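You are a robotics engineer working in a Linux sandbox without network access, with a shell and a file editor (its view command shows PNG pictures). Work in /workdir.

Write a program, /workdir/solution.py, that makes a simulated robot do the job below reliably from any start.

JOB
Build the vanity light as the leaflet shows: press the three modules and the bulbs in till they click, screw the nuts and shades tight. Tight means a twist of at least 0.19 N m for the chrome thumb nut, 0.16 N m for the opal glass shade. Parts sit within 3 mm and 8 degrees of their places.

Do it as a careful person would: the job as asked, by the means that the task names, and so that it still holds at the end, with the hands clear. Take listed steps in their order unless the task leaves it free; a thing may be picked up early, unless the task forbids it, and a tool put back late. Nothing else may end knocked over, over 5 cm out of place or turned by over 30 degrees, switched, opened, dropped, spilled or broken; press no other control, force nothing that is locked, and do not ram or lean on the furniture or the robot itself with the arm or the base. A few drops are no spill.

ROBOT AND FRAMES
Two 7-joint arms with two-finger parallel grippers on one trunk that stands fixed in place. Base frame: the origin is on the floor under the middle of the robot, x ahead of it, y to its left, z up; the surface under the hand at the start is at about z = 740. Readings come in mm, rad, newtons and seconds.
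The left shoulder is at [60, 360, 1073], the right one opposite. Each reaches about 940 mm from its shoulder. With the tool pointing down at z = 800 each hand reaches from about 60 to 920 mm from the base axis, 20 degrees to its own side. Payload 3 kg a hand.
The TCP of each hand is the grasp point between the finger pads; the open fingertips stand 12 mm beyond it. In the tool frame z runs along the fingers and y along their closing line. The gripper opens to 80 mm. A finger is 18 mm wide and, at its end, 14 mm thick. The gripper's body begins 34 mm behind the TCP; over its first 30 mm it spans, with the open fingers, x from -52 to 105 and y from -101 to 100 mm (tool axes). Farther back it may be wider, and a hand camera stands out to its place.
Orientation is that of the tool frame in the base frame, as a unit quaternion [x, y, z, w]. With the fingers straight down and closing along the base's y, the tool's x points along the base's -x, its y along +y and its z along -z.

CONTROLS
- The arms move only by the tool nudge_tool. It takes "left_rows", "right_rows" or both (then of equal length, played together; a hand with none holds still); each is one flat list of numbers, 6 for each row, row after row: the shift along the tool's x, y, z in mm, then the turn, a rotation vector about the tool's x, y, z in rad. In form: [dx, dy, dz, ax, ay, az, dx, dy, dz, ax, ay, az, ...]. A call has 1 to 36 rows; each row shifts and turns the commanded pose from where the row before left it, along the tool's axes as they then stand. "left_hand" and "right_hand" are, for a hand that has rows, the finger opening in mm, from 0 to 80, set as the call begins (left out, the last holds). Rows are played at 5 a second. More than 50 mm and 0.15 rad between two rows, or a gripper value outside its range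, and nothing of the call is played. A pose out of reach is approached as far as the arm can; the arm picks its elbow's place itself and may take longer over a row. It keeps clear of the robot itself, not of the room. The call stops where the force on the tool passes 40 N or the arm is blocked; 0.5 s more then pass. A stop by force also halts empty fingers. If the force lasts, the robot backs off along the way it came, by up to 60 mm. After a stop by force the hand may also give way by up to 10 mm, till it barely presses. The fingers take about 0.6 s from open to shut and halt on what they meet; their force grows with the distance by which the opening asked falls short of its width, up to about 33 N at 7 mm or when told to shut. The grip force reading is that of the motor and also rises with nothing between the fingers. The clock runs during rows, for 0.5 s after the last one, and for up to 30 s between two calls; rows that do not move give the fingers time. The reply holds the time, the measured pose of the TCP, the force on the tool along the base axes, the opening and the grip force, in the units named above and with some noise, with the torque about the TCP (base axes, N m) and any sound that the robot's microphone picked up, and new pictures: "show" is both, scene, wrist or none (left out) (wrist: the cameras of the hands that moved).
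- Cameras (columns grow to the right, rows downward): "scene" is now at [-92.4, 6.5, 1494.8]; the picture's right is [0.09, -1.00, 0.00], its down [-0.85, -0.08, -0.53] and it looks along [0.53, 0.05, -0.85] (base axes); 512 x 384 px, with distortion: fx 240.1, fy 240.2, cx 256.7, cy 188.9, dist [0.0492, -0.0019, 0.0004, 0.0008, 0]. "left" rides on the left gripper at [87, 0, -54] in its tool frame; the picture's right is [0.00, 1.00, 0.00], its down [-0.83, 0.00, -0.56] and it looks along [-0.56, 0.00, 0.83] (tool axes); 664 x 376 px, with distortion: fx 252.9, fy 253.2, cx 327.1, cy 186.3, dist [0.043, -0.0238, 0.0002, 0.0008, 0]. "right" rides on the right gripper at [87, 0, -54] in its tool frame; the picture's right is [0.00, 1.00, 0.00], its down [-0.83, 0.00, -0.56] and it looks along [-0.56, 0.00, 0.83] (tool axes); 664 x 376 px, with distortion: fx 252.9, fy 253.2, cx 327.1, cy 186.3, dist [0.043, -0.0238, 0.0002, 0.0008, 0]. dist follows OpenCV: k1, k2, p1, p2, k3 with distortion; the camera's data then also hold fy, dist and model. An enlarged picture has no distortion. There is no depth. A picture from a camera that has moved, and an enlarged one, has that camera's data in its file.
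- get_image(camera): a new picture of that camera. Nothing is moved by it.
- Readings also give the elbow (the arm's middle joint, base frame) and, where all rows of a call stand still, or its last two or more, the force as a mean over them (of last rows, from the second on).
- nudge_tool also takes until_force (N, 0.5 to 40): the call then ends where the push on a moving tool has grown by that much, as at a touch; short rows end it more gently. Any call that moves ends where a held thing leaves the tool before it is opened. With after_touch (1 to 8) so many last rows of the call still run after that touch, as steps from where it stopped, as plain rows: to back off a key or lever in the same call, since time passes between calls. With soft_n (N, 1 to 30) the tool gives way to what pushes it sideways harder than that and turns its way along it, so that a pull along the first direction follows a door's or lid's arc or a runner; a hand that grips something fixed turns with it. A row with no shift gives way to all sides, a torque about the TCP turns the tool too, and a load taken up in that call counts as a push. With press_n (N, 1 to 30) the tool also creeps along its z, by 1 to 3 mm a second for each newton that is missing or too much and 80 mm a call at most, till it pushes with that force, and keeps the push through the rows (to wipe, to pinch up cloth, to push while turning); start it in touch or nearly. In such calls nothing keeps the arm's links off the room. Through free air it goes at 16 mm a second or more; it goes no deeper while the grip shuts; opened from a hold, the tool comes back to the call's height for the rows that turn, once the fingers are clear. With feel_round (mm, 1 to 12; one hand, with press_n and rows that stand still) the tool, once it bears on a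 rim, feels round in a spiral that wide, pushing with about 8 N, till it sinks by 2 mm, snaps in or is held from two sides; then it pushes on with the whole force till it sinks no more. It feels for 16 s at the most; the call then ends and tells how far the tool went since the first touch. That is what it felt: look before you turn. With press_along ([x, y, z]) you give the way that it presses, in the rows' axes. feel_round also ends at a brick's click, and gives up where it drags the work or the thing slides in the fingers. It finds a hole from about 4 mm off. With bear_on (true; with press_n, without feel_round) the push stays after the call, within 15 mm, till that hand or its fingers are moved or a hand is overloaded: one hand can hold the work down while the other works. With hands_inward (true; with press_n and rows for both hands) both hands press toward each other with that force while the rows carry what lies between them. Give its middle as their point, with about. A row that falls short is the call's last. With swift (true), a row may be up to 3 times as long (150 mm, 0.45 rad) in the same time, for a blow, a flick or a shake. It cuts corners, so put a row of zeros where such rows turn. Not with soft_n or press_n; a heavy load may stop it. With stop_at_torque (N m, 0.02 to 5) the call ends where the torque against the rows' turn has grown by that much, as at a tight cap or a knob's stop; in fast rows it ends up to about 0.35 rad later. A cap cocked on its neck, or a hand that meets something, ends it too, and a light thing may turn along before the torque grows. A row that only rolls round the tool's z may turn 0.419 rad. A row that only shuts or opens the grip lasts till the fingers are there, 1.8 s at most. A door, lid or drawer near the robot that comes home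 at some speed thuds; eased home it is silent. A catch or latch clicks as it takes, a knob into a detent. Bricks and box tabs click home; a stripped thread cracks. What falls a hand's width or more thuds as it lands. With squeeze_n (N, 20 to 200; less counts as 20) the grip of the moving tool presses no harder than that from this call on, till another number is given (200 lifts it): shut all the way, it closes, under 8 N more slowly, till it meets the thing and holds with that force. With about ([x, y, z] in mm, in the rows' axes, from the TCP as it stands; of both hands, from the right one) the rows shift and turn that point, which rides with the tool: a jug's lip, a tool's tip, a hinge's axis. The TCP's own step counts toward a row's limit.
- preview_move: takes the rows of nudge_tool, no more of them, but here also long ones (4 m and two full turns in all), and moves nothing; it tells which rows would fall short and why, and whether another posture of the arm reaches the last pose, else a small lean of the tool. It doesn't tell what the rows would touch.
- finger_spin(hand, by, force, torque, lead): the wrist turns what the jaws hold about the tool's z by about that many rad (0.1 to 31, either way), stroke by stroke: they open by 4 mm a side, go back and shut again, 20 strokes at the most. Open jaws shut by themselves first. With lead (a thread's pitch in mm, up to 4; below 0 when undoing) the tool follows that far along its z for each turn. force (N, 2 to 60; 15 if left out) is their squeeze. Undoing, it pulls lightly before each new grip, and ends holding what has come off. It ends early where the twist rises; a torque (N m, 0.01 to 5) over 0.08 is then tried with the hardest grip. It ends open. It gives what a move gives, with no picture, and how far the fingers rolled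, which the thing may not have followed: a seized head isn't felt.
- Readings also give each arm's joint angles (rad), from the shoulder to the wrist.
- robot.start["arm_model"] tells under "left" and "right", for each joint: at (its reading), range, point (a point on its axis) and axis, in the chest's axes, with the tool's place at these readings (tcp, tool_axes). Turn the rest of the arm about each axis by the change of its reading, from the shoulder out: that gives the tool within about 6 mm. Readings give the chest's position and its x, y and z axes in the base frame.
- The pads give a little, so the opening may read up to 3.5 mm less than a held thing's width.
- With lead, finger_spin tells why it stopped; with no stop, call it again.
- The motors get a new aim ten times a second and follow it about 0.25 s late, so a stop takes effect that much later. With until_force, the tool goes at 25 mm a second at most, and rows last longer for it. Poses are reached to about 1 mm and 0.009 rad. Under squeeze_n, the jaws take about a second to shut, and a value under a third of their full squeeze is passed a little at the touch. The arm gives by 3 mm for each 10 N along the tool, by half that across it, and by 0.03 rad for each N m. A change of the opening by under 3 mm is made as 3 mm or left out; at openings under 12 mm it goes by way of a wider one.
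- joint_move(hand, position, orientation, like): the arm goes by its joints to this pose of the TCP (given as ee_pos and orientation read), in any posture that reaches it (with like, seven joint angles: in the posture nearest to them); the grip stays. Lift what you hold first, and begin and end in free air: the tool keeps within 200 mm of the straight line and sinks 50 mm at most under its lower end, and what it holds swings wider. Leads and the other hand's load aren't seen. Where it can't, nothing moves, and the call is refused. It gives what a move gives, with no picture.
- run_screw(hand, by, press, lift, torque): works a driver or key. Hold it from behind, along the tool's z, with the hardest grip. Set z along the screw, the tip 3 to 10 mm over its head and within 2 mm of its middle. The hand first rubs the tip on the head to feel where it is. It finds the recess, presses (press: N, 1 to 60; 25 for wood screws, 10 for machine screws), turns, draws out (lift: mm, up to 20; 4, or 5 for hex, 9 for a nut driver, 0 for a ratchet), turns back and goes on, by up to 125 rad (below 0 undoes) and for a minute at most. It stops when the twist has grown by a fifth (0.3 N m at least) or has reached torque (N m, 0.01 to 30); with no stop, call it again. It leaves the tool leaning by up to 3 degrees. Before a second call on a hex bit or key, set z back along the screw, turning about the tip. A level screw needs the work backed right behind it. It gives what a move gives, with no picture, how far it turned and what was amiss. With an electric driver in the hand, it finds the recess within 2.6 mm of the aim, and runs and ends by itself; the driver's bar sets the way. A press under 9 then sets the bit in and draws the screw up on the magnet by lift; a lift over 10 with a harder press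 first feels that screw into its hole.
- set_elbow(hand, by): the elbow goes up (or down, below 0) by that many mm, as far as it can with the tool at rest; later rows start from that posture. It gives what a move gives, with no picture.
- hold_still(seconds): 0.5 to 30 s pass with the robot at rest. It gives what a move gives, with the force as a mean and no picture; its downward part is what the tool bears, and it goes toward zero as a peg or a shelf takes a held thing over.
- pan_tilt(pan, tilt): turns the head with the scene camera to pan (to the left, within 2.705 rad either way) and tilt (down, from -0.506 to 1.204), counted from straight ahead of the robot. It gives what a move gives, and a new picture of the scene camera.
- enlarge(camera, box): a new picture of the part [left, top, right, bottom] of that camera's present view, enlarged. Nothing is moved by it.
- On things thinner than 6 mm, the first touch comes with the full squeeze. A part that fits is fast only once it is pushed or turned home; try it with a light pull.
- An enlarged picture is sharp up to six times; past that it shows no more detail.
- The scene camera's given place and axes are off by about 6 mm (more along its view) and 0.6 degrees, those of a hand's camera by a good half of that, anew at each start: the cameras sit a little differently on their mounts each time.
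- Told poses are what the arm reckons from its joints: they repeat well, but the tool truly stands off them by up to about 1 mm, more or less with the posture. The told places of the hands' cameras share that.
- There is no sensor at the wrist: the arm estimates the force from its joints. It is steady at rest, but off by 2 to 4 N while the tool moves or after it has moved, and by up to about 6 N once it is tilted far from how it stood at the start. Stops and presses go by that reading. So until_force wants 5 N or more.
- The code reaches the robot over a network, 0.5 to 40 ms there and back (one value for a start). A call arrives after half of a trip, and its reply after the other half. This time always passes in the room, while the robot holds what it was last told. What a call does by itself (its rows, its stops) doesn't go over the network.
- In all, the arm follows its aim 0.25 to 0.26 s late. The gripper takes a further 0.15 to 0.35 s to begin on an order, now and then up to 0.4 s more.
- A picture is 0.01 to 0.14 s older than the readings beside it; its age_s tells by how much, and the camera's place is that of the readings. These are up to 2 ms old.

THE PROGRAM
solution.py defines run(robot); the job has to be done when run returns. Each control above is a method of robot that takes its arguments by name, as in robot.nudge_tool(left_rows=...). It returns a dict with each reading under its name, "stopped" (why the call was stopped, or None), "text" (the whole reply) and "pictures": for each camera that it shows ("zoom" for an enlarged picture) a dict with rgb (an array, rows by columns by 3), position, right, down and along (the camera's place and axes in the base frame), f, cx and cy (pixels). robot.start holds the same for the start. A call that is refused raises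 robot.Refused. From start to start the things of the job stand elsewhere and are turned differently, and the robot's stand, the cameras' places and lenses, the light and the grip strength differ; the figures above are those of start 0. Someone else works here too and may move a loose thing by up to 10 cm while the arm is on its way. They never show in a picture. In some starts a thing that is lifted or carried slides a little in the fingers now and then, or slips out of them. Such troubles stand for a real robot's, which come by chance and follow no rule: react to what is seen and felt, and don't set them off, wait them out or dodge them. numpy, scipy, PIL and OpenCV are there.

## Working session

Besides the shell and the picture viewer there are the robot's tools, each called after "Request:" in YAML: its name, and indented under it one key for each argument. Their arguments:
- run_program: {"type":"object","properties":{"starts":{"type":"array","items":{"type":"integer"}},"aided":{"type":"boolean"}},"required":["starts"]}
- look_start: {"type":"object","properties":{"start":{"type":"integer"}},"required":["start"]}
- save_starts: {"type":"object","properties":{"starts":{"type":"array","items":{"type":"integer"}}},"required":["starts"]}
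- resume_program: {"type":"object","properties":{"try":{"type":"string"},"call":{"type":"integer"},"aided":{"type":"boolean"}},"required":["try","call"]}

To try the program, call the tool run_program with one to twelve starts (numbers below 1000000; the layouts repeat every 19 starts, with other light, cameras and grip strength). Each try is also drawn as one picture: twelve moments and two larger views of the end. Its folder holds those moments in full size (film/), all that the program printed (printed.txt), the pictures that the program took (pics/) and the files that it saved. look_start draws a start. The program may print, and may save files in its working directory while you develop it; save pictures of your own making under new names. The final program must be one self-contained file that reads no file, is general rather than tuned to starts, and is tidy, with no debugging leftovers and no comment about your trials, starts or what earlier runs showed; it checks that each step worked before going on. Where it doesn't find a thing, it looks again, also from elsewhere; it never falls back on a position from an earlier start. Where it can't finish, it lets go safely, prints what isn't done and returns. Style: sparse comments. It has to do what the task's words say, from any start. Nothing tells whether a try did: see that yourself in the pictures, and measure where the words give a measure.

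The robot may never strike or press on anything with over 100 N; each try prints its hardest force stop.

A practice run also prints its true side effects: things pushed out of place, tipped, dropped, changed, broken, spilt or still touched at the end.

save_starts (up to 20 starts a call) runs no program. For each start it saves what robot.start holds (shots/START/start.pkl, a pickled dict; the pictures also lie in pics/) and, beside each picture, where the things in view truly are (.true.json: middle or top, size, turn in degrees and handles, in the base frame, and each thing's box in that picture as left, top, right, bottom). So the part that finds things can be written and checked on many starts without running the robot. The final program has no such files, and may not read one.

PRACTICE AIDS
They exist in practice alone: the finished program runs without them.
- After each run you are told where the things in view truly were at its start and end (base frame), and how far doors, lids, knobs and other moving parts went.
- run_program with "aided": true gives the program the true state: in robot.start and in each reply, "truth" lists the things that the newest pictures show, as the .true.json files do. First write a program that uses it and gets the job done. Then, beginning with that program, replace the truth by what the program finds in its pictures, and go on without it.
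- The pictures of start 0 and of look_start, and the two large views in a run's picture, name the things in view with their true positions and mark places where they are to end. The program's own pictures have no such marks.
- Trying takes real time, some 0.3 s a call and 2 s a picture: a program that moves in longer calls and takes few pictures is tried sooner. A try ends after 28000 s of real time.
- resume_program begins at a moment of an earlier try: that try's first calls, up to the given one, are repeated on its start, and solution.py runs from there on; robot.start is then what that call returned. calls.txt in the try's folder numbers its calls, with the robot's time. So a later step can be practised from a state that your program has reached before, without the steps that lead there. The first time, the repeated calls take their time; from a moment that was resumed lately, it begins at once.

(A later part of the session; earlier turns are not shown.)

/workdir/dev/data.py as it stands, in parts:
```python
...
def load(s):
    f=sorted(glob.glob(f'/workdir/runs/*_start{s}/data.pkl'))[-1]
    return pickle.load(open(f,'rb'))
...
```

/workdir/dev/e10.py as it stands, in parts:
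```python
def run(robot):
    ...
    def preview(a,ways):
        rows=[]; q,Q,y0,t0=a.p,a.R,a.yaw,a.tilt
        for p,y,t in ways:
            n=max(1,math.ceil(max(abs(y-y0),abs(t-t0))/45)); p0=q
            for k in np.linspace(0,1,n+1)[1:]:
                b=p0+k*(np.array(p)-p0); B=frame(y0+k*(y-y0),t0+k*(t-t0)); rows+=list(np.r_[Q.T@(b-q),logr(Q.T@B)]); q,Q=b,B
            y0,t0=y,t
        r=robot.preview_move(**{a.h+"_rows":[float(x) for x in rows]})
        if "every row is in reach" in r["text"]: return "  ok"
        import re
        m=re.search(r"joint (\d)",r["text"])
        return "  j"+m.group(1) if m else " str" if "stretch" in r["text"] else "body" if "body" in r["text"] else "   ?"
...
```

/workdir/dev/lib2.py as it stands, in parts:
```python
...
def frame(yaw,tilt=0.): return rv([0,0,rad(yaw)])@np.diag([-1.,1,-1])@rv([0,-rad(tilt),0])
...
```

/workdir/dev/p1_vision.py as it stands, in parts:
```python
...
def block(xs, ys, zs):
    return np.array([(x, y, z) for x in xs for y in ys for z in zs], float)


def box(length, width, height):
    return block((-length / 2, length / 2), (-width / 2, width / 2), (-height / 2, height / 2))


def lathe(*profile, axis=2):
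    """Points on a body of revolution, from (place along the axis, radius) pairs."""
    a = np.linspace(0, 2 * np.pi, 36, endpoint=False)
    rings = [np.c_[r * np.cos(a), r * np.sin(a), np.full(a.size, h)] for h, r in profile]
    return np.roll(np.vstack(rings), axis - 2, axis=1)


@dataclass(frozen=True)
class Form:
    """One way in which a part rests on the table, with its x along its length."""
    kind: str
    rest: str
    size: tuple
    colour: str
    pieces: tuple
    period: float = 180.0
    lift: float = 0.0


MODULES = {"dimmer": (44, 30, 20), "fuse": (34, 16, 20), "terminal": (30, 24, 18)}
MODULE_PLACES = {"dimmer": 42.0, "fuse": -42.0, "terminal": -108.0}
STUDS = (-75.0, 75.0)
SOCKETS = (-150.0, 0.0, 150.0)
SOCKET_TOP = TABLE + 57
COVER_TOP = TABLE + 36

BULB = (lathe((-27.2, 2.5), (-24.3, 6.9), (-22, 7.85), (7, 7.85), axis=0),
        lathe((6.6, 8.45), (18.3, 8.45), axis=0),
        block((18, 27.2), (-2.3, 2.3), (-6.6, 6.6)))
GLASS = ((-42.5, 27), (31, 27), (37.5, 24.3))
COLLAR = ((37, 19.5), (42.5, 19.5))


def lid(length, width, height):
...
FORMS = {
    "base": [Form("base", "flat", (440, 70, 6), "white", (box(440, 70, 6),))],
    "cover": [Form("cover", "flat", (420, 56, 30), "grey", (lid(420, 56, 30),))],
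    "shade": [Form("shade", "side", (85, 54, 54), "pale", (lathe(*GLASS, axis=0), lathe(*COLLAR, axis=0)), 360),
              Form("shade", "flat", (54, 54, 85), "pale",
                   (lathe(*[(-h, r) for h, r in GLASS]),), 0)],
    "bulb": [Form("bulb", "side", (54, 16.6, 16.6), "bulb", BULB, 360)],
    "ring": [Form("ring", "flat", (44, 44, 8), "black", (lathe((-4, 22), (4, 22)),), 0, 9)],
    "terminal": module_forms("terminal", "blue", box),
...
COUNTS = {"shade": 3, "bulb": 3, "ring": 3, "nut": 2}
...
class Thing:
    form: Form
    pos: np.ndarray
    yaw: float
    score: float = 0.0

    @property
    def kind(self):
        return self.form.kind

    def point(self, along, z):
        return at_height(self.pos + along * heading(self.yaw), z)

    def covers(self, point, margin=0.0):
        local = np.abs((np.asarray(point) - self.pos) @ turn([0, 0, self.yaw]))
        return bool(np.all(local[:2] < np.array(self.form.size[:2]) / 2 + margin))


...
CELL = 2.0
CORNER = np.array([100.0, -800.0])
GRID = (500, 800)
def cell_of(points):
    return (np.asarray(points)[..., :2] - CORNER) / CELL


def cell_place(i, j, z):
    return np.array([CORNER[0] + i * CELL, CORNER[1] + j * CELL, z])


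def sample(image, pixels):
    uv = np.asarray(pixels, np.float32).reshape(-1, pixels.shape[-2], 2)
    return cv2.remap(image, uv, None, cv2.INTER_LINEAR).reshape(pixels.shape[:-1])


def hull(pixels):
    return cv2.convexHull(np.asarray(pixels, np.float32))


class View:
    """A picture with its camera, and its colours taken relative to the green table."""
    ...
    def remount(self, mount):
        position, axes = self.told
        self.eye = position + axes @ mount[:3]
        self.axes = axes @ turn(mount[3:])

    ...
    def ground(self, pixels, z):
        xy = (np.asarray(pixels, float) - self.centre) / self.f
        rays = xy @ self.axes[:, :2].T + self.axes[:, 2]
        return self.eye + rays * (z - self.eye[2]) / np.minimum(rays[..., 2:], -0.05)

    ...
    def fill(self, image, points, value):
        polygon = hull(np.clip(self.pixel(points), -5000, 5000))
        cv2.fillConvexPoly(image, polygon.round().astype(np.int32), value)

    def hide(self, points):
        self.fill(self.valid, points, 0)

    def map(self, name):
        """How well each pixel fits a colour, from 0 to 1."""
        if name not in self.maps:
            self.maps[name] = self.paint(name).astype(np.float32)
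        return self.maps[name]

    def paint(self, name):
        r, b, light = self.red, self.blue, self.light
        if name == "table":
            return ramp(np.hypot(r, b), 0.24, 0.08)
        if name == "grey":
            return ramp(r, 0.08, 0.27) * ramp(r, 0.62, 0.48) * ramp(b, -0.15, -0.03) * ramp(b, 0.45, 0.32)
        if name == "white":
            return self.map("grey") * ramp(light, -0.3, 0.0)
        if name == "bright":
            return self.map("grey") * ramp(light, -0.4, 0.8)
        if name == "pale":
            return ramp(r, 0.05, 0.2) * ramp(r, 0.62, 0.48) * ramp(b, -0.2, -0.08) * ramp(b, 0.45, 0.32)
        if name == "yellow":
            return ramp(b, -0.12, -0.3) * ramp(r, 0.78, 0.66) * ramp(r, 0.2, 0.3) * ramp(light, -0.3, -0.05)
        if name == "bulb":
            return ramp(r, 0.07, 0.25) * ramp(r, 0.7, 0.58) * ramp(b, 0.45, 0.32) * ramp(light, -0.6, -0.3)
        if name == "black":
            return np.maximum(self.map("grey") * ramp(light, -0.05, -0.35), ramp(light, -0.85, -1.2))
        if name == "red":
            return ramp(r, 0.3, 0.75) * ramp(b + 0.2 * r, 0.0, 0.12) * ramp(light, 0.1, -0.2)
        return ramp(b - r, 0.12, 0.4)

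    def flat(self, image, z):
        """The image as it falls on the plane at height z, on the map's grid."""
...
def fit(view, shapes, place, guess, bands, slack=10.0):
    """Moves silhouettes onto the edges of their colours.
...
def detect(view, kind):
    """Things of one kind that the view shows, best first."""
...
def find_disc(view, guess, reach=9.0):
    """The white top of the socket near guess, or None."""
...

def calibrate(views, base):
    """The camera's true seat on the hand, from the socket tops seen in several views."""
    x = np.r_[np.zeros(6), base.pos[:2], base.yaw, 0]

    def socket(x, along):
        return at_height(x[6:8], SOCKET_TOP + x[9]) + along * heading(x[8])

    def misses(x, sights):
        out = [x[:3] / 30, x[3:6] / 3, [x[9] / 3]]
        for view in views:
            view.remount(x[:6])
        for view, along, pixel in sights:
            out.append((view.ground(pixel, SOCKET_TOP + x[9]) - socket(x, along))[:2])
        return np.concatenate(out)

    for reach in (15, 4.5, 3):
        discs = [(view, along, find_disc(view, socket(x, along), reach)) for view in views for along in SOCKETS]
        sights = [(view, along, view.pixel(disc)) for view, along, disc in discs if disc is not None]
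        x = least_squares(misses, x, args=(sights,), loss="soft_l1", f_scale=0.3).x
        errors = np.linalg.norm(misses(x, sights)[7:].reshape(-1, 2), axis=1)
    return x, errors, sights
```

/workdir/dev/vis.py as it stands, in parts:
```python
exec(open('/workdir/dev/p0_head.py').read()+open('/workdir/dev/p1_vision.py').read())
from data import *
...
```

View /tmp/a.png

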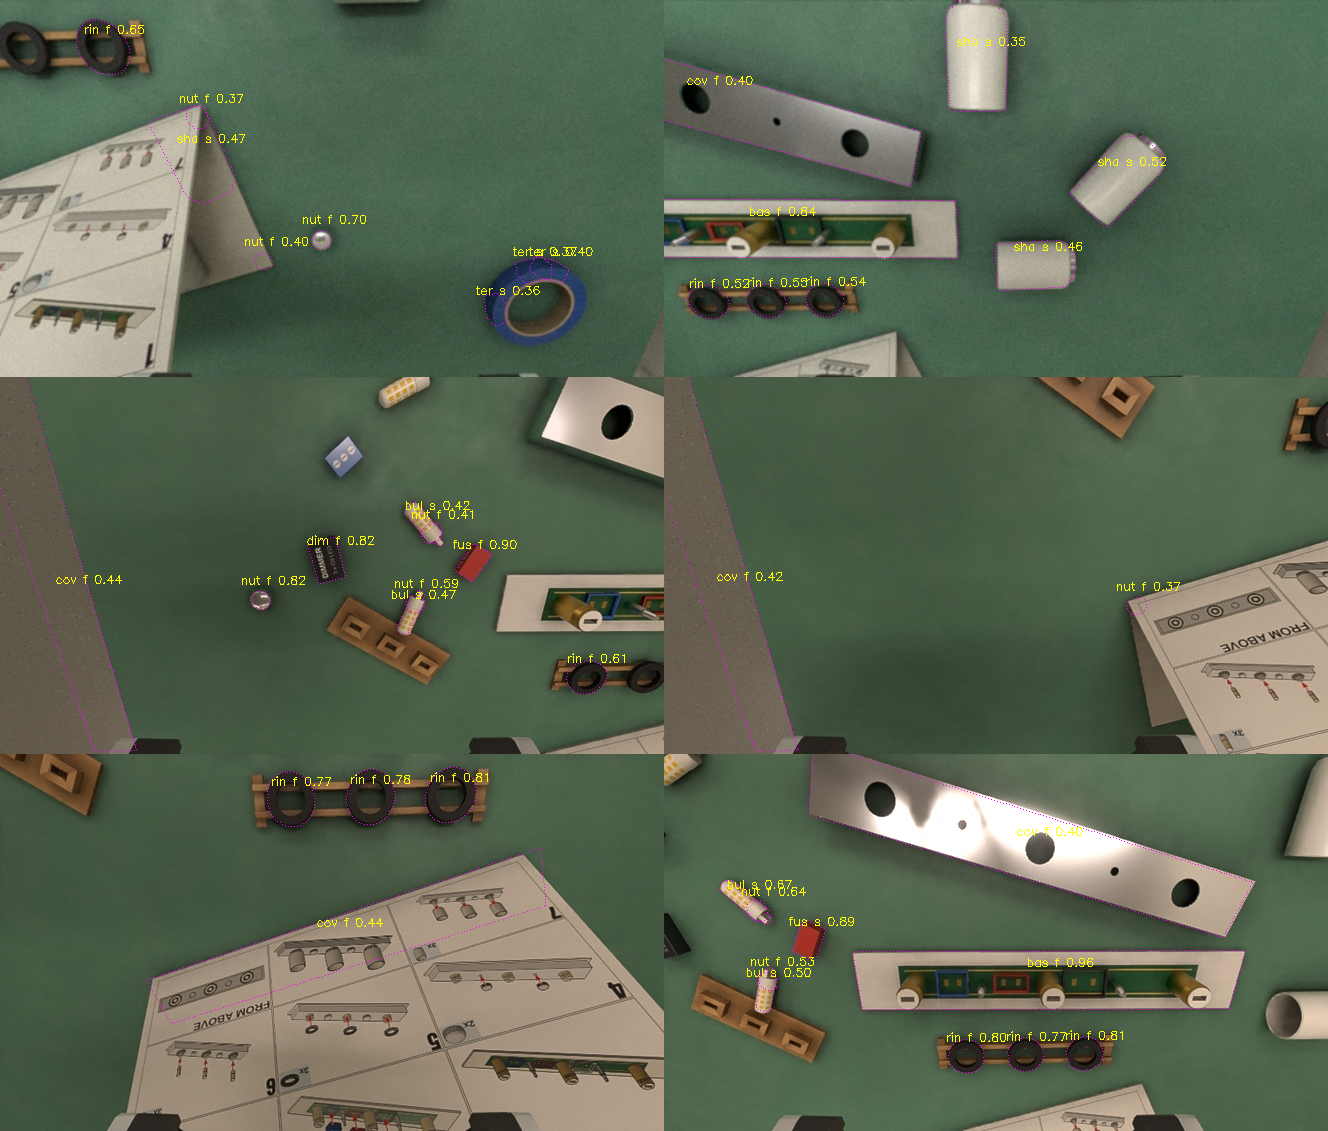

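```bash
cd /workdir/runs; grep -n -E "feel|spin|heard|\[.*rolled" 010_start0/printed.txt | cut -c1-700 | head -20; echo; grep -E "l feel" 011_start0/printed.txt; echo; grep -E "touch|feel|spin" 012_start0/printed.txt | cut -c1-20,130-600 | head -14; echo; grep -E "heard|press|touch" 009_start0/printed.txt | cut -c1-50,85-330 | head -24; python3 - <<'E'
import pickle
d=pickle.load(open('/workdir/shots/3/start.pkl','rb')); print([k for k in d]); print({k:v for k,v in d['pictures']['left'].items() if k!='rgb'})
for s in range(0,19,3):
    d=pickle.load(open(f'/workdir/shots/{s}/start.pkl','rb')); print(d['chest position'],d['chest axes'][0],d['left_ee_pos'],d['right_ee_pos'],d['left_orientation'],d['pictures']['left']['f'],d['pictures']['left']['rgb'].shape)
E
```

```text
17:r feel t 149.7 [559.1 -49.1 795.6] e [ 0.54 -4.75 -8.  ] [ 0. -4.  0.] F [2.3, 1.5, 1.6] T [-0.2, 0.2, 0.07] gap 24.8 33.1 stopped in row 5 (right hand): it sank and bears again, or is held fro {'the right tool went since the first touch': [1.1, -4.9, -8.0]}
23:r spin t 192.7 [558.7 -49.  793.4] e [ 0.4  0.1 -1.9] [  -1.   -2. -421.] F [1.0, 0.4, -1.4] T [-0.09, 0.1, -0.02] gap 38.8 0.0  {'fingers rolled': 9.006, 'strokes': 4}
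24:     ['stops so far: 1, the hardest at 40 N', 'fingers rolled: 9.006', 'strokes: 4']
26:r spin t 231.6 [558.7 -49.  791.7] e [ 0.   0.  -1.7] [   9.   -5. -410.] F [0.9, 0.1, 0.0] T [-0.05, 0.12, 0.12] gap 38.8 0.1  {'fingers rolled': 9.006, 'strokes': 4}
27:     ['stops so far: 1, the hardest at 40 N', 'fingers rolled: 9.006', 'strokes: 4']
29:r spin t 271.1 [558.4 -49.3 790.7] e [-0.3 -0.3 -1. ] [   4.    4. -418.] F [0.8, 0.7, -1.1] T [-0.01, 0.16, -0.02] gap 38.8 0.1  {'fingers rolled': 9.006, 'strokes': 4}
30:     ['stops so far: 1, the hardest at 40 N', 'fingers rolled: 9.006', 'strokes: 4']
32:r spin t 317.8 [558.5 -49.1 789.2] e [ 0.1  0.2 -1.5] [    8.    -3. -1906.] F [2.0, 0.8, -0.3] T [-0.16, 0.27, -0.02] gap 38.8 0.0 the twist at the wrist rose to the torque asked for {'fingers rolled': 8.238, 'strokes': 5}
33:     ['stops so far: 1, the hardest at 40 N', 'fingers rolled: 8.238', 'strokes: 5', 'stopped: the twist at the wrist rose to the torque asked for']

l feel t 391.3 [560.4  26.2 835.2] e [-1.1   0.82 -4.9 ] [1. 2. 2.] F [-1.0, 0.3, -0.2] T [-0.14, -0.22, -0.08] gap 14.6 33.4 stopped in row 5 (left hand): it sank and bears again, or is held from {'the left tool went since the first touch': [-0.7, 0.3, -5.0]}

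l touch t 446.4 [560opped in row 12 (left hand): the force on the tool changed by as muc 
l feel t 463.5 [560.the left tool went since the first touch': [0.2, 0.0, -0.5]}
l spin t 483.1 [560.1  {'fingers rolled': 6.283, 'strokes': 3}
l spin t 512.3 [560.rs rolled': 6.283, 'strokes': 3}
l spin t 541.6 [560.ngers rolled': 6.283, 'strokes': 3}
l spin t 553.8 [560. twist at the wrist rose to the torque asked for {'fingers rolled': 0.035, 'strokes': 2}
l spin t 565.9 [560.at the wrist rose to the torque asked for {'fingers rolled': 0.035, 'strokes': 2}
l spin t 578.2 [560.wist at the wrist rose to the torque asked for {'fingers rolled': 0.0, 'strokes': 2}
l spin t 590.6 [560.ist at the wrist rose to the torque asked for {'fingers rolled': 0.017, 'strokes': 2}
l spin t 603.1 [560.at the wrist rose to the torque asked for {'fingers rolled': 0.017, 'strokes': 2}
l spin t 619.3 [560.'fingers rolled': 1.501, 'strokes': 2}

r touch t 18.7 [560.2  68.3 773.4] e [-0.21  0.66 -0.6] T [-0.05, 0.06, 0.01] gap 29.1 33.7 stopped in row 6 (right hand): the force on the tool changed by as muc 
r press t 19.8 [560.3  68.5 773.2] e [-0.11  0.86 , 5.0] T [-0.05, 0.02, 0.05] gap 29.1 32.6  
r press t 20.9 [560.4  68.6 773. ] e [-0.01  0.96 , 12.3] T [-0.06, 0.04, 0.02] gap 29.1 33.4  
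r press t 22.0 [560.6  68.1 772.1] e [0.19 0.46 9.9.0] T [-0.24, 0.09, 0.06] gap 29.1 33.0  {'heard': 'snap'}
r touch t 41.9 [557.5 -82.1 776.1] e [-0.84  0.25 , -0.4] T [0.03, 0.01, 0.05] gap 23.2 33.1 stopped in row 5 (right hand): the force on the tool changed by as muc 
r press t 43.0 [557.5 -82.2 775.9] e [-0.84  0.15 , 6.6] T [0.07, 0.04, 0.1] gap 23.2 33.1  
r press t 44.1 [557.8 -82.5 775.6] e [-0.54 -0.15 , 15.0] T [0.16, 0.11, 0.14] gap 23.2 32.9  
r press t 45.2 [558.2 -83.  775.2] e [-0.14 -0.65 , 22.0] T [0.16, 0.1, 0.17] gap 23.2 33.4  
r touch t 65.4 [ 399.2 -324.6  757.1] e [-0.8 -0.6 0.0] T [-0.2, 0.0, 0.18] gap 33.2 33.4 stopped in row 6 (right hand): the force on the tool changed by as muc 
r touch t 84.5 [559.4 -17.7 775.3] e [ 0.15 -1.34 -0.5] T [-0.01, -0.12, -0.02] gap 15.2 33.3 stopped in row 5 (right hand): the force on the tool changed by as muc 
r press t 85.6 [559.6 -17.4 772.5] e [ 0.35 -1.04 1.0] T [-0.05, -0.02, 0.03] gap 15.2 33.0  
r press t 86.7 [559.9 -17.4 772.3] e [ 0.65 -1.04  8.8] T [-0.08, 0.05, 0.03] gap 15.2 32.7  
r press t 87.8 [560.  -17.3 772.1] e [ 0.75 -0.94  15.2] T [-0.09, 0.04, 0.05] gap 15.2 33.0  
r touch t 108.4 [560.2  24.7 782.7] e [ 0.37 -0.94, -3.1] T [-0.12, -0.02, 0.02] gap 55.8 32.9 stopped in row 15 (right hand): the force on the tool changed by as mu 
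r press t 109.7 [560.2  24.7 779.4] e [ 0.37 -0.941.1] T [-0.35, -0.02, 0.07] gap 55.8 33.0  
r touch t 129.8 [558.6 -45.5 803.1] e [-0.26 -1.15 1.0] T [-0.09, 0.07, 0.08] gap 24.8 32.9 stopped in row 4 (right hand): the force on the tool changed by as muc 
['stopped', 'text', 't', 'left_ee_pos', 'left_orientation', 'left_force', 'left_ft_torque', 'left_finger_gap', 'left_grip_force', 'left_joint angles', 'left_elbow', 'right_ee_pos', 'right_orientation', 'right_force', 'right_ft_torque', 'right_finger_gap', 'right_grip_force', 'right_joint angles', 'right_elbow', 'chest position', 'chest axes', 'head pan, tilt', 'pictures', 'arm_model']
{'position': array([ 530.7,  301.3, 1047.2]), 'right': array([-2.e-04,  1.e+00,  1.e-03]), 'down': array([ 8.257e-01, -5.000e-04,  5.641e-01]), 'along': array([ 0.5641,  0.0009, -0.8257]), 'f': 252.9, 'cx': 327.1, 'cy': 186.3, 'fy': 253.2, 'dist': array([ 0.043 , -0.0238,  0.0002,  0.0008,  0.    ]), 'model': 'radial', 'age_s': 0.015}
[0.0, 0.0, 1072.9] [1.0, -0.0002, 0.0] [581.5, 305.9, 1053.4] [495.4, -191.9, 1077.1] [0.0, 1.0, 0.0, 0.0] 252.9 (376, 664, 3)
[-0.1, -0.0, 1073.0] [1.0, -0.0002, 0.0] [617.8, 300.3, 994.8] [561.3, -202.4, 991.5] [-0.001, 1.0, 0.0, 0.001] 252.9 (376, 664, 3)
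[-0.2, -0.1, 1072.9] [1.0, -0.0002, 0.0] [481.4, 63.5, 1036.4] [468.4, -315.9, 1003.5] [0.0, 1.0, 0.0, 0.001] 252.9 (376, 664, 3)
[-0.1, -0.2, 1073.0] [1.0, -0.0002, 0.0] [592.6, 320.8, 1002.1] [606.7, -242.2, 1008.0] [0.0, 1.0, 0.0, 0.0] 252.9 (376, 664, 3)
[0.1, -0.2, 1073.0] [1.0, -0.0002, 0.0] [512.4, 361.9, 1052.3] [592.8, -171.6, 1004.9] [0.0, 1.0, 0.0, 0.0] 252.9 (376, 664, 3)
[0.0, -0.1, 1072.9] [1.0, 0.0, 0.0] [640.6, 229.7, 1038.8] [551.9, -302.4, 996.1] [0.0, 1.0, 0.0, 0.0] 252.9 (376, 664, 3)
[0.2, -0.0, 1073.1] [1.0, -0.0002, 0.0] [581.3, 346.5, 1015.6] [607.3, -211.3, 1075.9] [0.0, 1.0, 0.0, 0.0] 252.9 (376, 664, 3)
```

```bash
cd /workdir/dev; cat > p0_head.py <<'E'
"""Builds the vanity light: modules, cover, thumb nuts, seal rings, bulbs, shades.

Lengths are in mm and angles in degrees, in the robot's base frame.
"""
import math
from dataclasses import dataclass, replace
from functools import cached_property, partial
from itertools import islice, product

import cv2
import numpy as np
from scipy.optimize import least_squares
from scipy.spatial.transform import Rotation

TABLE = 740.0
UP = np.array([0.0, 0.0, 1.0])


class Trouble(Exception):
    """A step did not go as it should."""


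def turn(vector):
    return Rotation.from_rotvec(np.radians(vector)).as_matrix()


def twist(matrix):
    return np.degrees(Rotation.from_matrix(matrix).as_rotvec())


def heading(yaw):
    return np.array([math.cos(math.radians(yaw)), math.sin(math.radians(yaw)), 0.0])


def bearing(vector):
    return math.degrees(math.atan2(vector[1], vector[0]))


def wrap(angle, period=360.0):
    return (angle + period / 2) % period - period / 2


def span(a, b):
    return math.hypot(a[0] - b[0], a[1] - b[1])


def at_height(point, z):
    return np.array([point[0], point[1], z], float)


def ramp(value, low, high):
    return np.clip((value - low) / (high - low), 0, 1)

E
cat > p2_motion.py <<'E'


# ---------------------------------------------------------------- arms

CAMERA = np.array([87.0, 0.0, -54.0])
CAMERA_AXES = np.array([[0, 1, 0], [-0.827, 0, -0.563], [-0.563, 0, 0.827]]).T
FINGERTIP = 12.0
PALM = np.vstack([solid((-23, 23), (-101, 101), (-34, -40)), solid((-31, 31), (-101, 101), (-42, -95)),
                  solid((-52, -28), (-18, 18), (-44, -84)), solid((78, 112), (-23, 23), (-45, -82)),
                  lathe(*[(-back, 55) for back in range(100, 300, 28)])])
FINGER = np.vstack([solid((-half, half), (0, thick), (z, z), 6)
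                    for z, half, thick in ((12, 9, 14), (2, 9, 15), (-8, 10, 17), (-20, 12, 22), (-32, 14, 27))])


@dataclass(frozen=True, eq=False)
class Pose:
    """A place of the TCP. The camera trails the yaw; a positive tilt lowers its side."""
    pos: np.ndarray
    yaw: float = 0.0
    tilt: float = 0.0

    @cached_property
    def axes(self):
        ahead, (c, s, _) = heading(self.yaw), heading(self.tilt)
        return np.array([-ahead * c - UP * s, heading(self.yaw + 90), ahead * s - UP * c]).T

    def world(self, points):
        return points @ self.axes.T + self.pos

    def at(self, z):
        return replace(self, pos=at_height(self.pos, z))

    def raised(self, by):
        return self.at(self.pos[2] + by)

    def by_point(self, point):
        """The pose that brings a point of the tool frame to where the TCP is now."""
        return replace(self, pos=self.world(-np.asarray(point)))

    def toward(self, other, step, bend):
        """Poses on the way to another, at most step and bend apart."""
        turns = other.yaw - self.yaw, other.tilt - self.tilt
        n = max(math.ceil(max(math.dist(self.pos, other.pos) / step, math.hypot(*turns) / bend) - 1e-6), 1)
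        return [Pose(self.pos + (other.pos - self.pos) * t, self.yaw + turns[0] * t, self.tilt + turns[1] * t)
                for t in np.linspace(0, 1, n + 1)[1:]]


@dataclass
class Load:
    """A held thing, with its middle and axes in the tool frame."""
    thing: Thing
    offset: np.ndarray
    axes: np.ndarray
    gap: float = 0.0

    @classmethod
    def taken(cls, thing, pose):
        square = wrap(thing.yaw - pose.yaw, 90)
        return cls(thing, (thing.pos - pose.pos) @ pose.axes * (1, 0, 1),
                   pose.axes.T @ turn([0, 0, thing.yaw - square]))

    @property
    def points(self):
        return self.thing.form.body @ self.axes.T + self.offset


def hand_points(opening, load=None):
    finger = FINGER + (0, opening / 2, 0)
    return np.vstack([PALM, finger, finger * (1, -1, 1)] + ([load.points] if load else []))


class Arm:
    def __init__(self, robot, name):
        self.robot, self.name = robot, name
        self.side = 1 if name == "left" else -1
        self.shoulder = np.array(robot.start["chest position"]) + (60, 360 * self.side, 0)
        self.home = Pose(np.array([300.0, 520.0 * self.side, 1050.0]))
        self.lens = {key: robot.start["pictures"][name][key] for key in ("f", "cx", "cy")}
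        self.frame = np.array(robot.start["pictures"][name]["rgb"].shape[1::-1])
        self.mount, self.green = np.zeros(6), None
        self.load, self.sounds = None, []
        self.reply = robot.start
        self.aim = self.sensed()
        self.update(1.0)

    def read(self, key):
        return self.reply[f"{self.name}_{key}"]

    @property
    def gap(self):
        return self.read("finger_gap")

    def sensed(self):
        return np.array(self.read("ee_pos"), float), Rotation.from_quat(self.read("orientation")).as_matrix()

    def as_pose(self, pos, axes):
        near = bearing(pos - self.shoulder) + self.side * math.degrees(self.read("joint angles")[6])
        yaw = near + wrap(bearing(axes[:, 1]) - 90 - near)
        return Pose(pos, yaw, math.degrees(math.atan2(axes[:, 2] @ heading(yaw), -axes[2, 2])))

    @property
    def pose(self):
        return self.as_pose(*self.aim)

    @property
    def actual(self):
        return self.as_pose(*self.sensed())

    def update(self, share):
        """Draws the believed aim toward the readings, so that the next move makes up for the error."""
        (pos, axes), (aim, aimed) = self.sensed(), self.aim
        push = self.read("force")[2]
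        pos = pos - UP * (0.33 * push if push > 4 else 0)
        self.aim = aim + share * (pos - aim), aimed @ turn(share * twist(aimed.T @ axes))

    def ease(self, pose):
        """How far inside the arm's reach a pose lies; below 0 it is outside."""
        along = pose.axes[:, 2]
        hub = pose.pos - 207 * along - self.shoulder
        stretch = math.hypot(hub @ along, np.linalg.norm(hub - (hub @ along) * along) - 88)
        roll = self.side * (pose.yaw - bearing(pose.pos - self.shoulder))
        least = -203 if pose.tilt > -30 else -150
        return min(stretch - 200, 708 - stretch, 3 * (roll - least), 3 * (114 - roll))

    def ways(self, pose):
        """The windings of the wrist in which the arm reaches a pose."""
        poses = (replace(pose, yaw=wrap(pose.yaw) + winding) for winding in (0, -360, 360))
        return [p for p in poses if self.ease(p) > 0]

    def rows(self, poses, step, bend):
        rows, last, (pos, axes) = [], self.pose, self.aim
        for pose in poses:
            for p in last.toward(pose, step, bend):
                rotation = twist(axes.T @ p.axes)
                n = math.ceil(np.linalg.norm(rotation) / (1.1 * bend) + 1e-9)
                for _ in range(n):
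                    rows.append(np.r_[(p.pos - pos) @ axes / n, np.radians(rotation) / n])
                    axes = axes @ turn(rotation / n)
                pos, axes = p.pos, p.axes
            last = pose
        return rows

    def can_pass(self, poses):
        rows = self.rows(poses, 300, 45)
        try:
            reply = self.robot.preview_move(**{f"{self.name}_rows": np.ravel(rows).tolist()})
        except self.robot.Refused:
            return False
        return "every row is in reach" in reply["text"]

    def call(self, control, **arguments):
        self.reply = control(**arguments)
        if self.reply.get("heard"):
            self.sounds.append(str(self.reply["heard"]))
        return self.reply["stopped"]

    def move(self, *poses, step=44.0, rest=1, opening=None, **options):
        """Goes through poses in straight lines. Returns why it stopped early, if it did."""
        rows = self.rows(poses, step, 7.5) + [np.zeros(6)] * rest
        if opening is not None:
            options[f"{self.name}_hand"] = float(np.clip(opening, 0, 80))
        stopped = None
        while rows and not stopped:
            options[f"{self.name}_rows"], rows = np.ravel(rows[:36]).tolist(), rows[36:]
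            stopped = self.call(self.robot.nudge_tool, **options)
        if poses:
            self.aim = poses[-1].pos, poses[-1].axes
        miss = math.dist(self.aim[0], self.sensed()[0])
        self.update(1.0 if stopped or miss > 2 or "press_n" in options else 0.6 if poses else 0.0)
        if self.load and opening is None and self.gap < self.load.gap - 4:
            self.load = None
            raise Trouble("the part slipped out of the fingers")
        return stopped

    def go(self, *poses, **options):
        """A move through free air."""
        stopped = self.move(*poses, **options)
        if stopped or math.dist(poses[-1].pos, self.actual.pos) > 15:
            raise Trouble(f"the {self.name} arm did not get through: {stopped or 'out of reach'}")

    def creep(self, pose, step=5.0, force=7.0):
        """Moves slowly to a pose and tells whether the tool touched something on the way."""
        return bool(self.move(pose, step=step, until_force=force))

    def grip(self, opening):
        self.move(opening=opening, rest=3)

    def feel(self, radius, force):
        """Feels round for the hole that the held part has missed."""
        self.move(rest=4, press_n=force, feel_round=radius)

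    def press(self, most=33.0):
        """Presses down harder and harder, and tells whether something clicked."""
        self.sounds.clear()
        start = self.pose
        for depth in np.arange(3.0, 20.0, 1.5):
            stopped = self.move(start.raised(-depth), step=1.5, rest=0)
            if stopped or self.clicked or self.read("force")[2] > most:
                break
        self.move(start.at(self.actual.pos[2] + 0.5), step=4)
        return self.clicked

    @property
    def clicked(self):
        return any("snap" in sound or "click" in sound for sound in self.sounds)

    def spin(self, angle, lead, torque):
        """Turns the held part along its thread. Returns the turn in rad and whether the torque was reached."""
        self.load = None
        stopped = self.call(self.robot.finger_spin, hand=self.name, by=angle, force=15, torque=torque, lead=lead)
        self.update(1.0)
        return abs(self.reply.get("fingers rolled", 0.0)), "rose to the torque" in (stopped or "")

    def snap(self, point, zoom, show_load=False):
        """An enlarged picture around a point, with the hand's own parts masked."""
        pos, axes = self.sensed()
        ray = ((point - pos) @ axes - CAMERA) @ CAMERA_AXES
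        half = self.frame / 2 / zoom
        middle = ray[:2] / ray[2] * self.lens["f"] + (self.lens["cx"], self.lens["cy"])
        middle = np.clip(middle, half, self.frame - half)
        reply = self.robot.enlarge(camera=self.name, box=np.r_[middle - half, middle + half].tolist())
        view = View(reply["pictures"]["zoom"], self.mount, self.green)
        if self.green is None:
            self.green = view.green
        inner = self.gap / 2 - (0 if show_load else 2)
        finger = np.vstack([block((-11, 11), (inner, inner + 19), (13.5, -8)),
                            block((-15, 15), (inner, inner + 34), (-34,))])
        hidden = [finger, finger * (1, -1, 1)] + ([self.load.points] if self.load and not show_load else [])
        for points in hidden:
            view.hide(points @ axes.T + pos)
        return view
E
python3 - <<'E'
import re
s=open('p1_vision.py').read()
s=s.replace('''def box(length, width, height):''','''def solid(xs, ys, zs, pitch=14.0):
    return block(*(np.linspace(a, b, math.ceil(abs(b - a) / pitch) + 1) for a, b in (xs, ys, zs)))


def box(length, width, height):''')
s=s.replace('''@dataclass(frozen=True)
class Form:''','''@dataclass(frozen=True, eq=False)
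class Form:''')
s=s.replace('''    lift: float = 0.0

''','''    lift: float = 0.0

    @cached_property
    def body(self):
        if self.period:
            return solid(*((-s / 2, s / 2) for s in self.size))
        return lathe(*((z, self.size[0] / 2) for z in (-self.size[2] / 2, self.size[2] / 2)))

''',1)
s=s.replace('''@dataclass
class Thing:
    form: Form
    pos: np.ndarray
    yaw: float
    score: float = 0.0
''','''@dataclass(eq=False)
class Thing:
    form: Form
    pos: np.ndarray
    yaw: float
    score: float = 0.0
    face_up: bool = True
''')
s=s.replace('''    def point(self, along, z):''','''    @property
    def top(self):
        return self.pos[2] + self.form.size[2] / 2

    def body(self, margin=0.0):
        grown = 1 + 2 * margin / np.array(self.form.size)
        return self.form.body * grown @ turn([0, 0, self.yaw]).T + self.pos

    def point(self, along, z):''')
s=s.replace('''        if name == "red":''','''        if name == "oak":
            return ramp(r, 0.55, 0.7) * ramp(b + 0.2 * r, 0.0, -0.08)
        if name == "red":''')
s=s.replace('''    "ring": [Form("ring", "flat", (44, 44, 8), "black", (lathe((-4, 22), (4, 22)),), 0, 9)],''','''    "ring": [Form("ring", "flat", (44, 44, 8), "black", (RING,), 0, lift) for lift in (9, 0)],''')
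s=s.replace('''COLLAR = ((37, 19.5), (42.5, 19.5))
''','''COLLAR = ((37, 19.5), (42.5, 19.5))
RING = lathe((-4, 22), (4, 22))
''')
a=s.index('def calibrate(')
s=s[:a]+'''def calibrate(views, base):
    """The camera's true seat on the hand and the base's place, from the socket tops in several views."""
    x = np.r_[np.zeros(6), base.pos[:2], base.yaw, 0]

    def socket(x, along):
        return at_height(x[6:8], SOCKET_TOP + x[9]) + along * heading(x[8])

    def misses(x, sights):
        out = [x[:3] / 30, x[3:6] / 3, [x[9] / 3]]
        for view in views:
            view.remount(x[:6])
        for view, along, pixel in sights:
            out.append((view.ground(pixel, SOCKET_TOP + x[9]) - socket(x, along))[:2])
        return np.concatenate(out)

    for reach in (15, 4.5, 3):
        discs = [(view, along, find_disc(view, socket(x, along), reach)) for view in views for along in SOCKETS]
        sights = [(view, along, view.pixel(disc)) for view, along, disc in discs if disc is not None]
        x = least_squares(misses, x, args=(sights,), loss="soft_l1", f_scale=0.3).x
    errors = np.linalg.norm(misses(x, sights)[7:].reshape(-1, 2), axis=1)
    if (errors < 0.8).sum() < 8:
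        raise Trouble("the sockets were not seen well enough to calibrate the camera")
    return x[:6], replace(base, pos=at_height(x[6:8], base.pos[2]), yaw=x[8])


def print_on(view, centre, across, up):
    """How much print stands out on a face."""
    u, v = np.meshgrid(np.linspace(-0.8, 0.8, 60), np.linspace(-0.6, 0.6, 24))
    light = sample(view.light, view.pixel(centre + u[..., None] * across + v[..., None] * up))
    return np.percentile(light, 95) - np.percentile(light, 35)


def measure_bulb(view, pose, load):
    """A held bulb's middle, pitch and roll about the tool's x."""
    def place(x):
        return pose.axes @ turn([0, x[2], 0]) @ turn([x[3], 0, 0]), pose.world(np.array([x[0], x[4], x[1]]))

    fits = [fit(view, [("bulb", BULB)], place, [load.offset[0], load.offset[2], 0, roll, 0],
                (3, 2, 1.5, 1, 0.7, 0.5), (3, 2, 4, 40, 1)) for roll in range(-75, 100, 30)]
    x, shares = max(fits, key=lambda f: f[1][0, 0])
    return np.array([x[0], 0, x[1]]), x[2], wrap(x[3], 180), shares[0, 0]
'''
open('p1_vision.py','w').write(s)
E
cat > p3_bench.py <<'E'


# ---------------------------------------------------------------- the table

MARGINS = (2, 4, 6, 10, 16, 24)


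def disc_kernel(radius):
    size = 2 * round(radius / CELL) + 1
    return cv2.getStructuringElement(cv2.MORPH_ELLIPSE, (size, size))


def morph(mask, operation, radius):
    return cv2.morphologyEx(np.uint8(mask), operation, disc_kernel(radius)) > 0


def footprint(points):
    mask = np.zeros(GRID, np.uint8)
    cv2.fillConvexPoly(mask, hull(cell_of(points)[:, ::-1]).round().astype(np.int32), 1)
    return mask > 0


class Relief:
    """The heights of all that stands on the table, grown sideways by several margins."""

    def __init__(self, heights):
        self.heights = heights
        self.grown = {margin: cv2.dilate(heights, disc_kernel(margin)) for margin in MARGINS}

    def clearance(self, points, margin):
        i, j = np.clip(cell_of(points).round().astype(int), 0, np.array(GRID) - 1).T
        heights = self.grown[margin][i, j]
        return float(np.min(points[:, 2] - TABLE - heights - (heights > 0) * min(margin / 2, 6)))

    def room(self, points):
        """The widest margin that the points keep."""
        kept = 0
        for margin in MARGINS:
            if self.clearance(points, margin) < 1:
                break
            kept = margin
        return kept


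class Bench:
    """What is known of the table: the lamp, the loose parts, and the heights of everything else."""

    def __init__(self):
        self.lamp, self.covered, self.lamp_height = None, False, SOCKET_TOP - TABLE
        self.things, self.wanted = [], {kind: COUNTS.get(kind, 1) for kind in FORMS if kind != "base"}
        self.top = np.zeros(GRID, bool)
        self.clutter, self.tall = np.zeros(GRID, np.float32), np.zeros(GRID, bool)

    def lamp_blocks(self, margin=0.0):
        if self.lamp is None:
            return []
        crown = (178, 28) if self.lamp_height > 110 else (163, 13)
        sizes = [(220, 35, 6), (210, 28, 36 if self.covered else 12), (*crown, self.lamp_height)]
        return [block((-l - margin, l + margin), (-w - margin, w + margin), (0, h)) @ turn([0, 0, self.lamp.yaw]).T
                + at_height(self.lamp.pos, TABLE) for l, w, h in sizes]

    def relief(self, without=None):
        heights = np.maximum(self.clutter, np.float32(self.tall) * 275)
        for body in self.lamp_blocks() + [t.body() for t in self.things if t is not without]:
            heights = np.maximum(heights, footprint(body) * np.float32(body[:, 2].max() - TABLE))
        return Relief(heights)

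    def read_view(self, view):
        """The cells that a view shows as bare, as oak rack, as taken by something unknown, or hides by known things."""
        unknown = view.valid.copy()
        for body in self.lamp_blocks(4) + [t.body(4) for t in self.things]:
            view.fill(unknown, body, 0)
        images = (view.map("table") * view.valid, view.map("oak") * unknown,
                  (1 - view.map("table")) * unknown, view.valid - unknown)
        return [view.flat(image, TABLE + 2) > 0.6 for image in images]

    @staticmethod
    def levels(oak, taken):
        oak = morph(morph(oak, cv2.MORPH_OPEN, 2), cv2.MORPH_CLOSE, 7)
        unknown = morph(taken & ~morph(oak, cv2.MORPH_DILATE, 4), cv2.MORPH_OPEN, 4)
        return np.float32(np.select([unknown, morph(oak, cv2.MORPH_ERODE, 10), oak], [55, 26, 5.5], 0))

    def chart(self, views):
        """Maps the whole table from views that cover it."""
        bare, oak, taken, _ = np.any([self.read_view(view) for view in views], 0)
        self.top = footprint(np.argwhere(morph(bare, cv2.MORPH_OPEN, 10)) * CELL + CORNER)
        self.clutter = self.levels(oak & ~bare, taken & ~bare) * morph(self.top, cv2.MORPH_ERODE, 8)
        wide = morph(self.clutter > 50, cv2.MORPH_OPEN, 44)
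        self.tall = morph(wide, cv2.MORPH_DILATE, 40) & (self.clutter > 50)

    def refresh(self, view, point, radius):
        """Maps the table anew around a point."""
        bare, oak, taken, known = self.read_view(view)
        near = footprint(lathe((0, radius)) + point) & morph(self.top, cv2.MORPH_ERODE, 8)
        near &= ~morph(self.tall, cv2.MORPH_DILATE, 4) & (bare | oak | taken | known)
        self.clutter[near] = self.levels(oak, taken)[near]

    def free_for(self, thing):
        """Whether a sighting can be a loose part: on the table, and not a piece of something known."""
        i, j = np.clip(cell_of(thing.pos).astype(int), 0, np.array(GRID) - 1)
        if self.top.any() and (not self.top[i, j] or self.tall[i, j]):
            return False
        return not any(other.covers(thing.pos, 3) for other in [self.lamp] + self.things)

    def list_things(self, views):
        self.things = []
        for kind, count in self.wanted.items():
            seen = [thing for view in views for thing in detect(view, kind)] if count else []
            seen.sort(key=lambda thing: -thing.score)
            self.things += islice((t for t in seen if t.score > 0.45 and self.free_for(t)), 0)
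            for thing in seen:
                if len(self.of_kind(kind)) < count and thing.score > 0.45 and self.free_for(thing):
                    self.things.append(thing)

    def of_kind(self, kind):
        return [thing for thing in self.things if thing.kind == kind]

    def forget(self, thing):
        self.things = [other for other in self.things if other is not thing]

    def note(self, view, kind, point, radius):
        """Replaces the parts of a kind around a point by those that the view shows; returns the nearest."""
        self.things = [t for t in self.things if t.kind != kind or span(t.pos, point) > radius]
        found = []
        for thing in detect(view, kind):
            if thing.score > 0.45 and span(thing.pos, point) < radius and self.free_for(thing):
                self.things.append(thing)
                found.append(thing)
        return min(found, key=lambda thing: span(thing.pos, point), default=None)

    def blotches(self):
        """The middles of small things that are seen but not recognised."""
        _, _, stats, middles = cv2.connectedComponentsWithStats(np.uint8(self.clutter > 50))
        areas = stats[:, cv2.CC_STAT_AREA] * CELL ** 2
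        return [cell_place(i, j, TABLE + 10) for (j, i), area in zip(middles, areas) if 150 < area < 9000]

    def free_places(self, relief, thing):
        """Places to put a thing down, the handiest first."""
        space = cv2.distanceTransform(np.uint8(relief.heights == 0), cv2.DIST_L2, 3) * CELL
        edge = cv2.distanceTransform(np.uint8(self.top), cv2.DIST_L2, 3) * CELL
        radius = min(thing.form.size[0] / 2, 45)
        places = []
        for i, j in product(range(0, GRID[0], 15), range(0, GRID[1], 15)):
            if space[i, j] > radius + 18 and edge[i, j] > radius + 40:
                place = cell_place(i, j, TABLE)
                cost = 0.2 * span(place, thing.pos) + 0.1 * span(place, self.lamp.pos)
                places.append((cost - min(space[i, j], 80) - 0.5 * min(edge[i, j], 130), place))
        return [place for _, place in sorted(places, key=lambda entry: entry[0])]
E
sed -i '/self.things += islice/d' p3_bench.py; sed -i 's/from itertools import islice, product/from itertools import product/' p0_head.py
```

```text
(no output)
```

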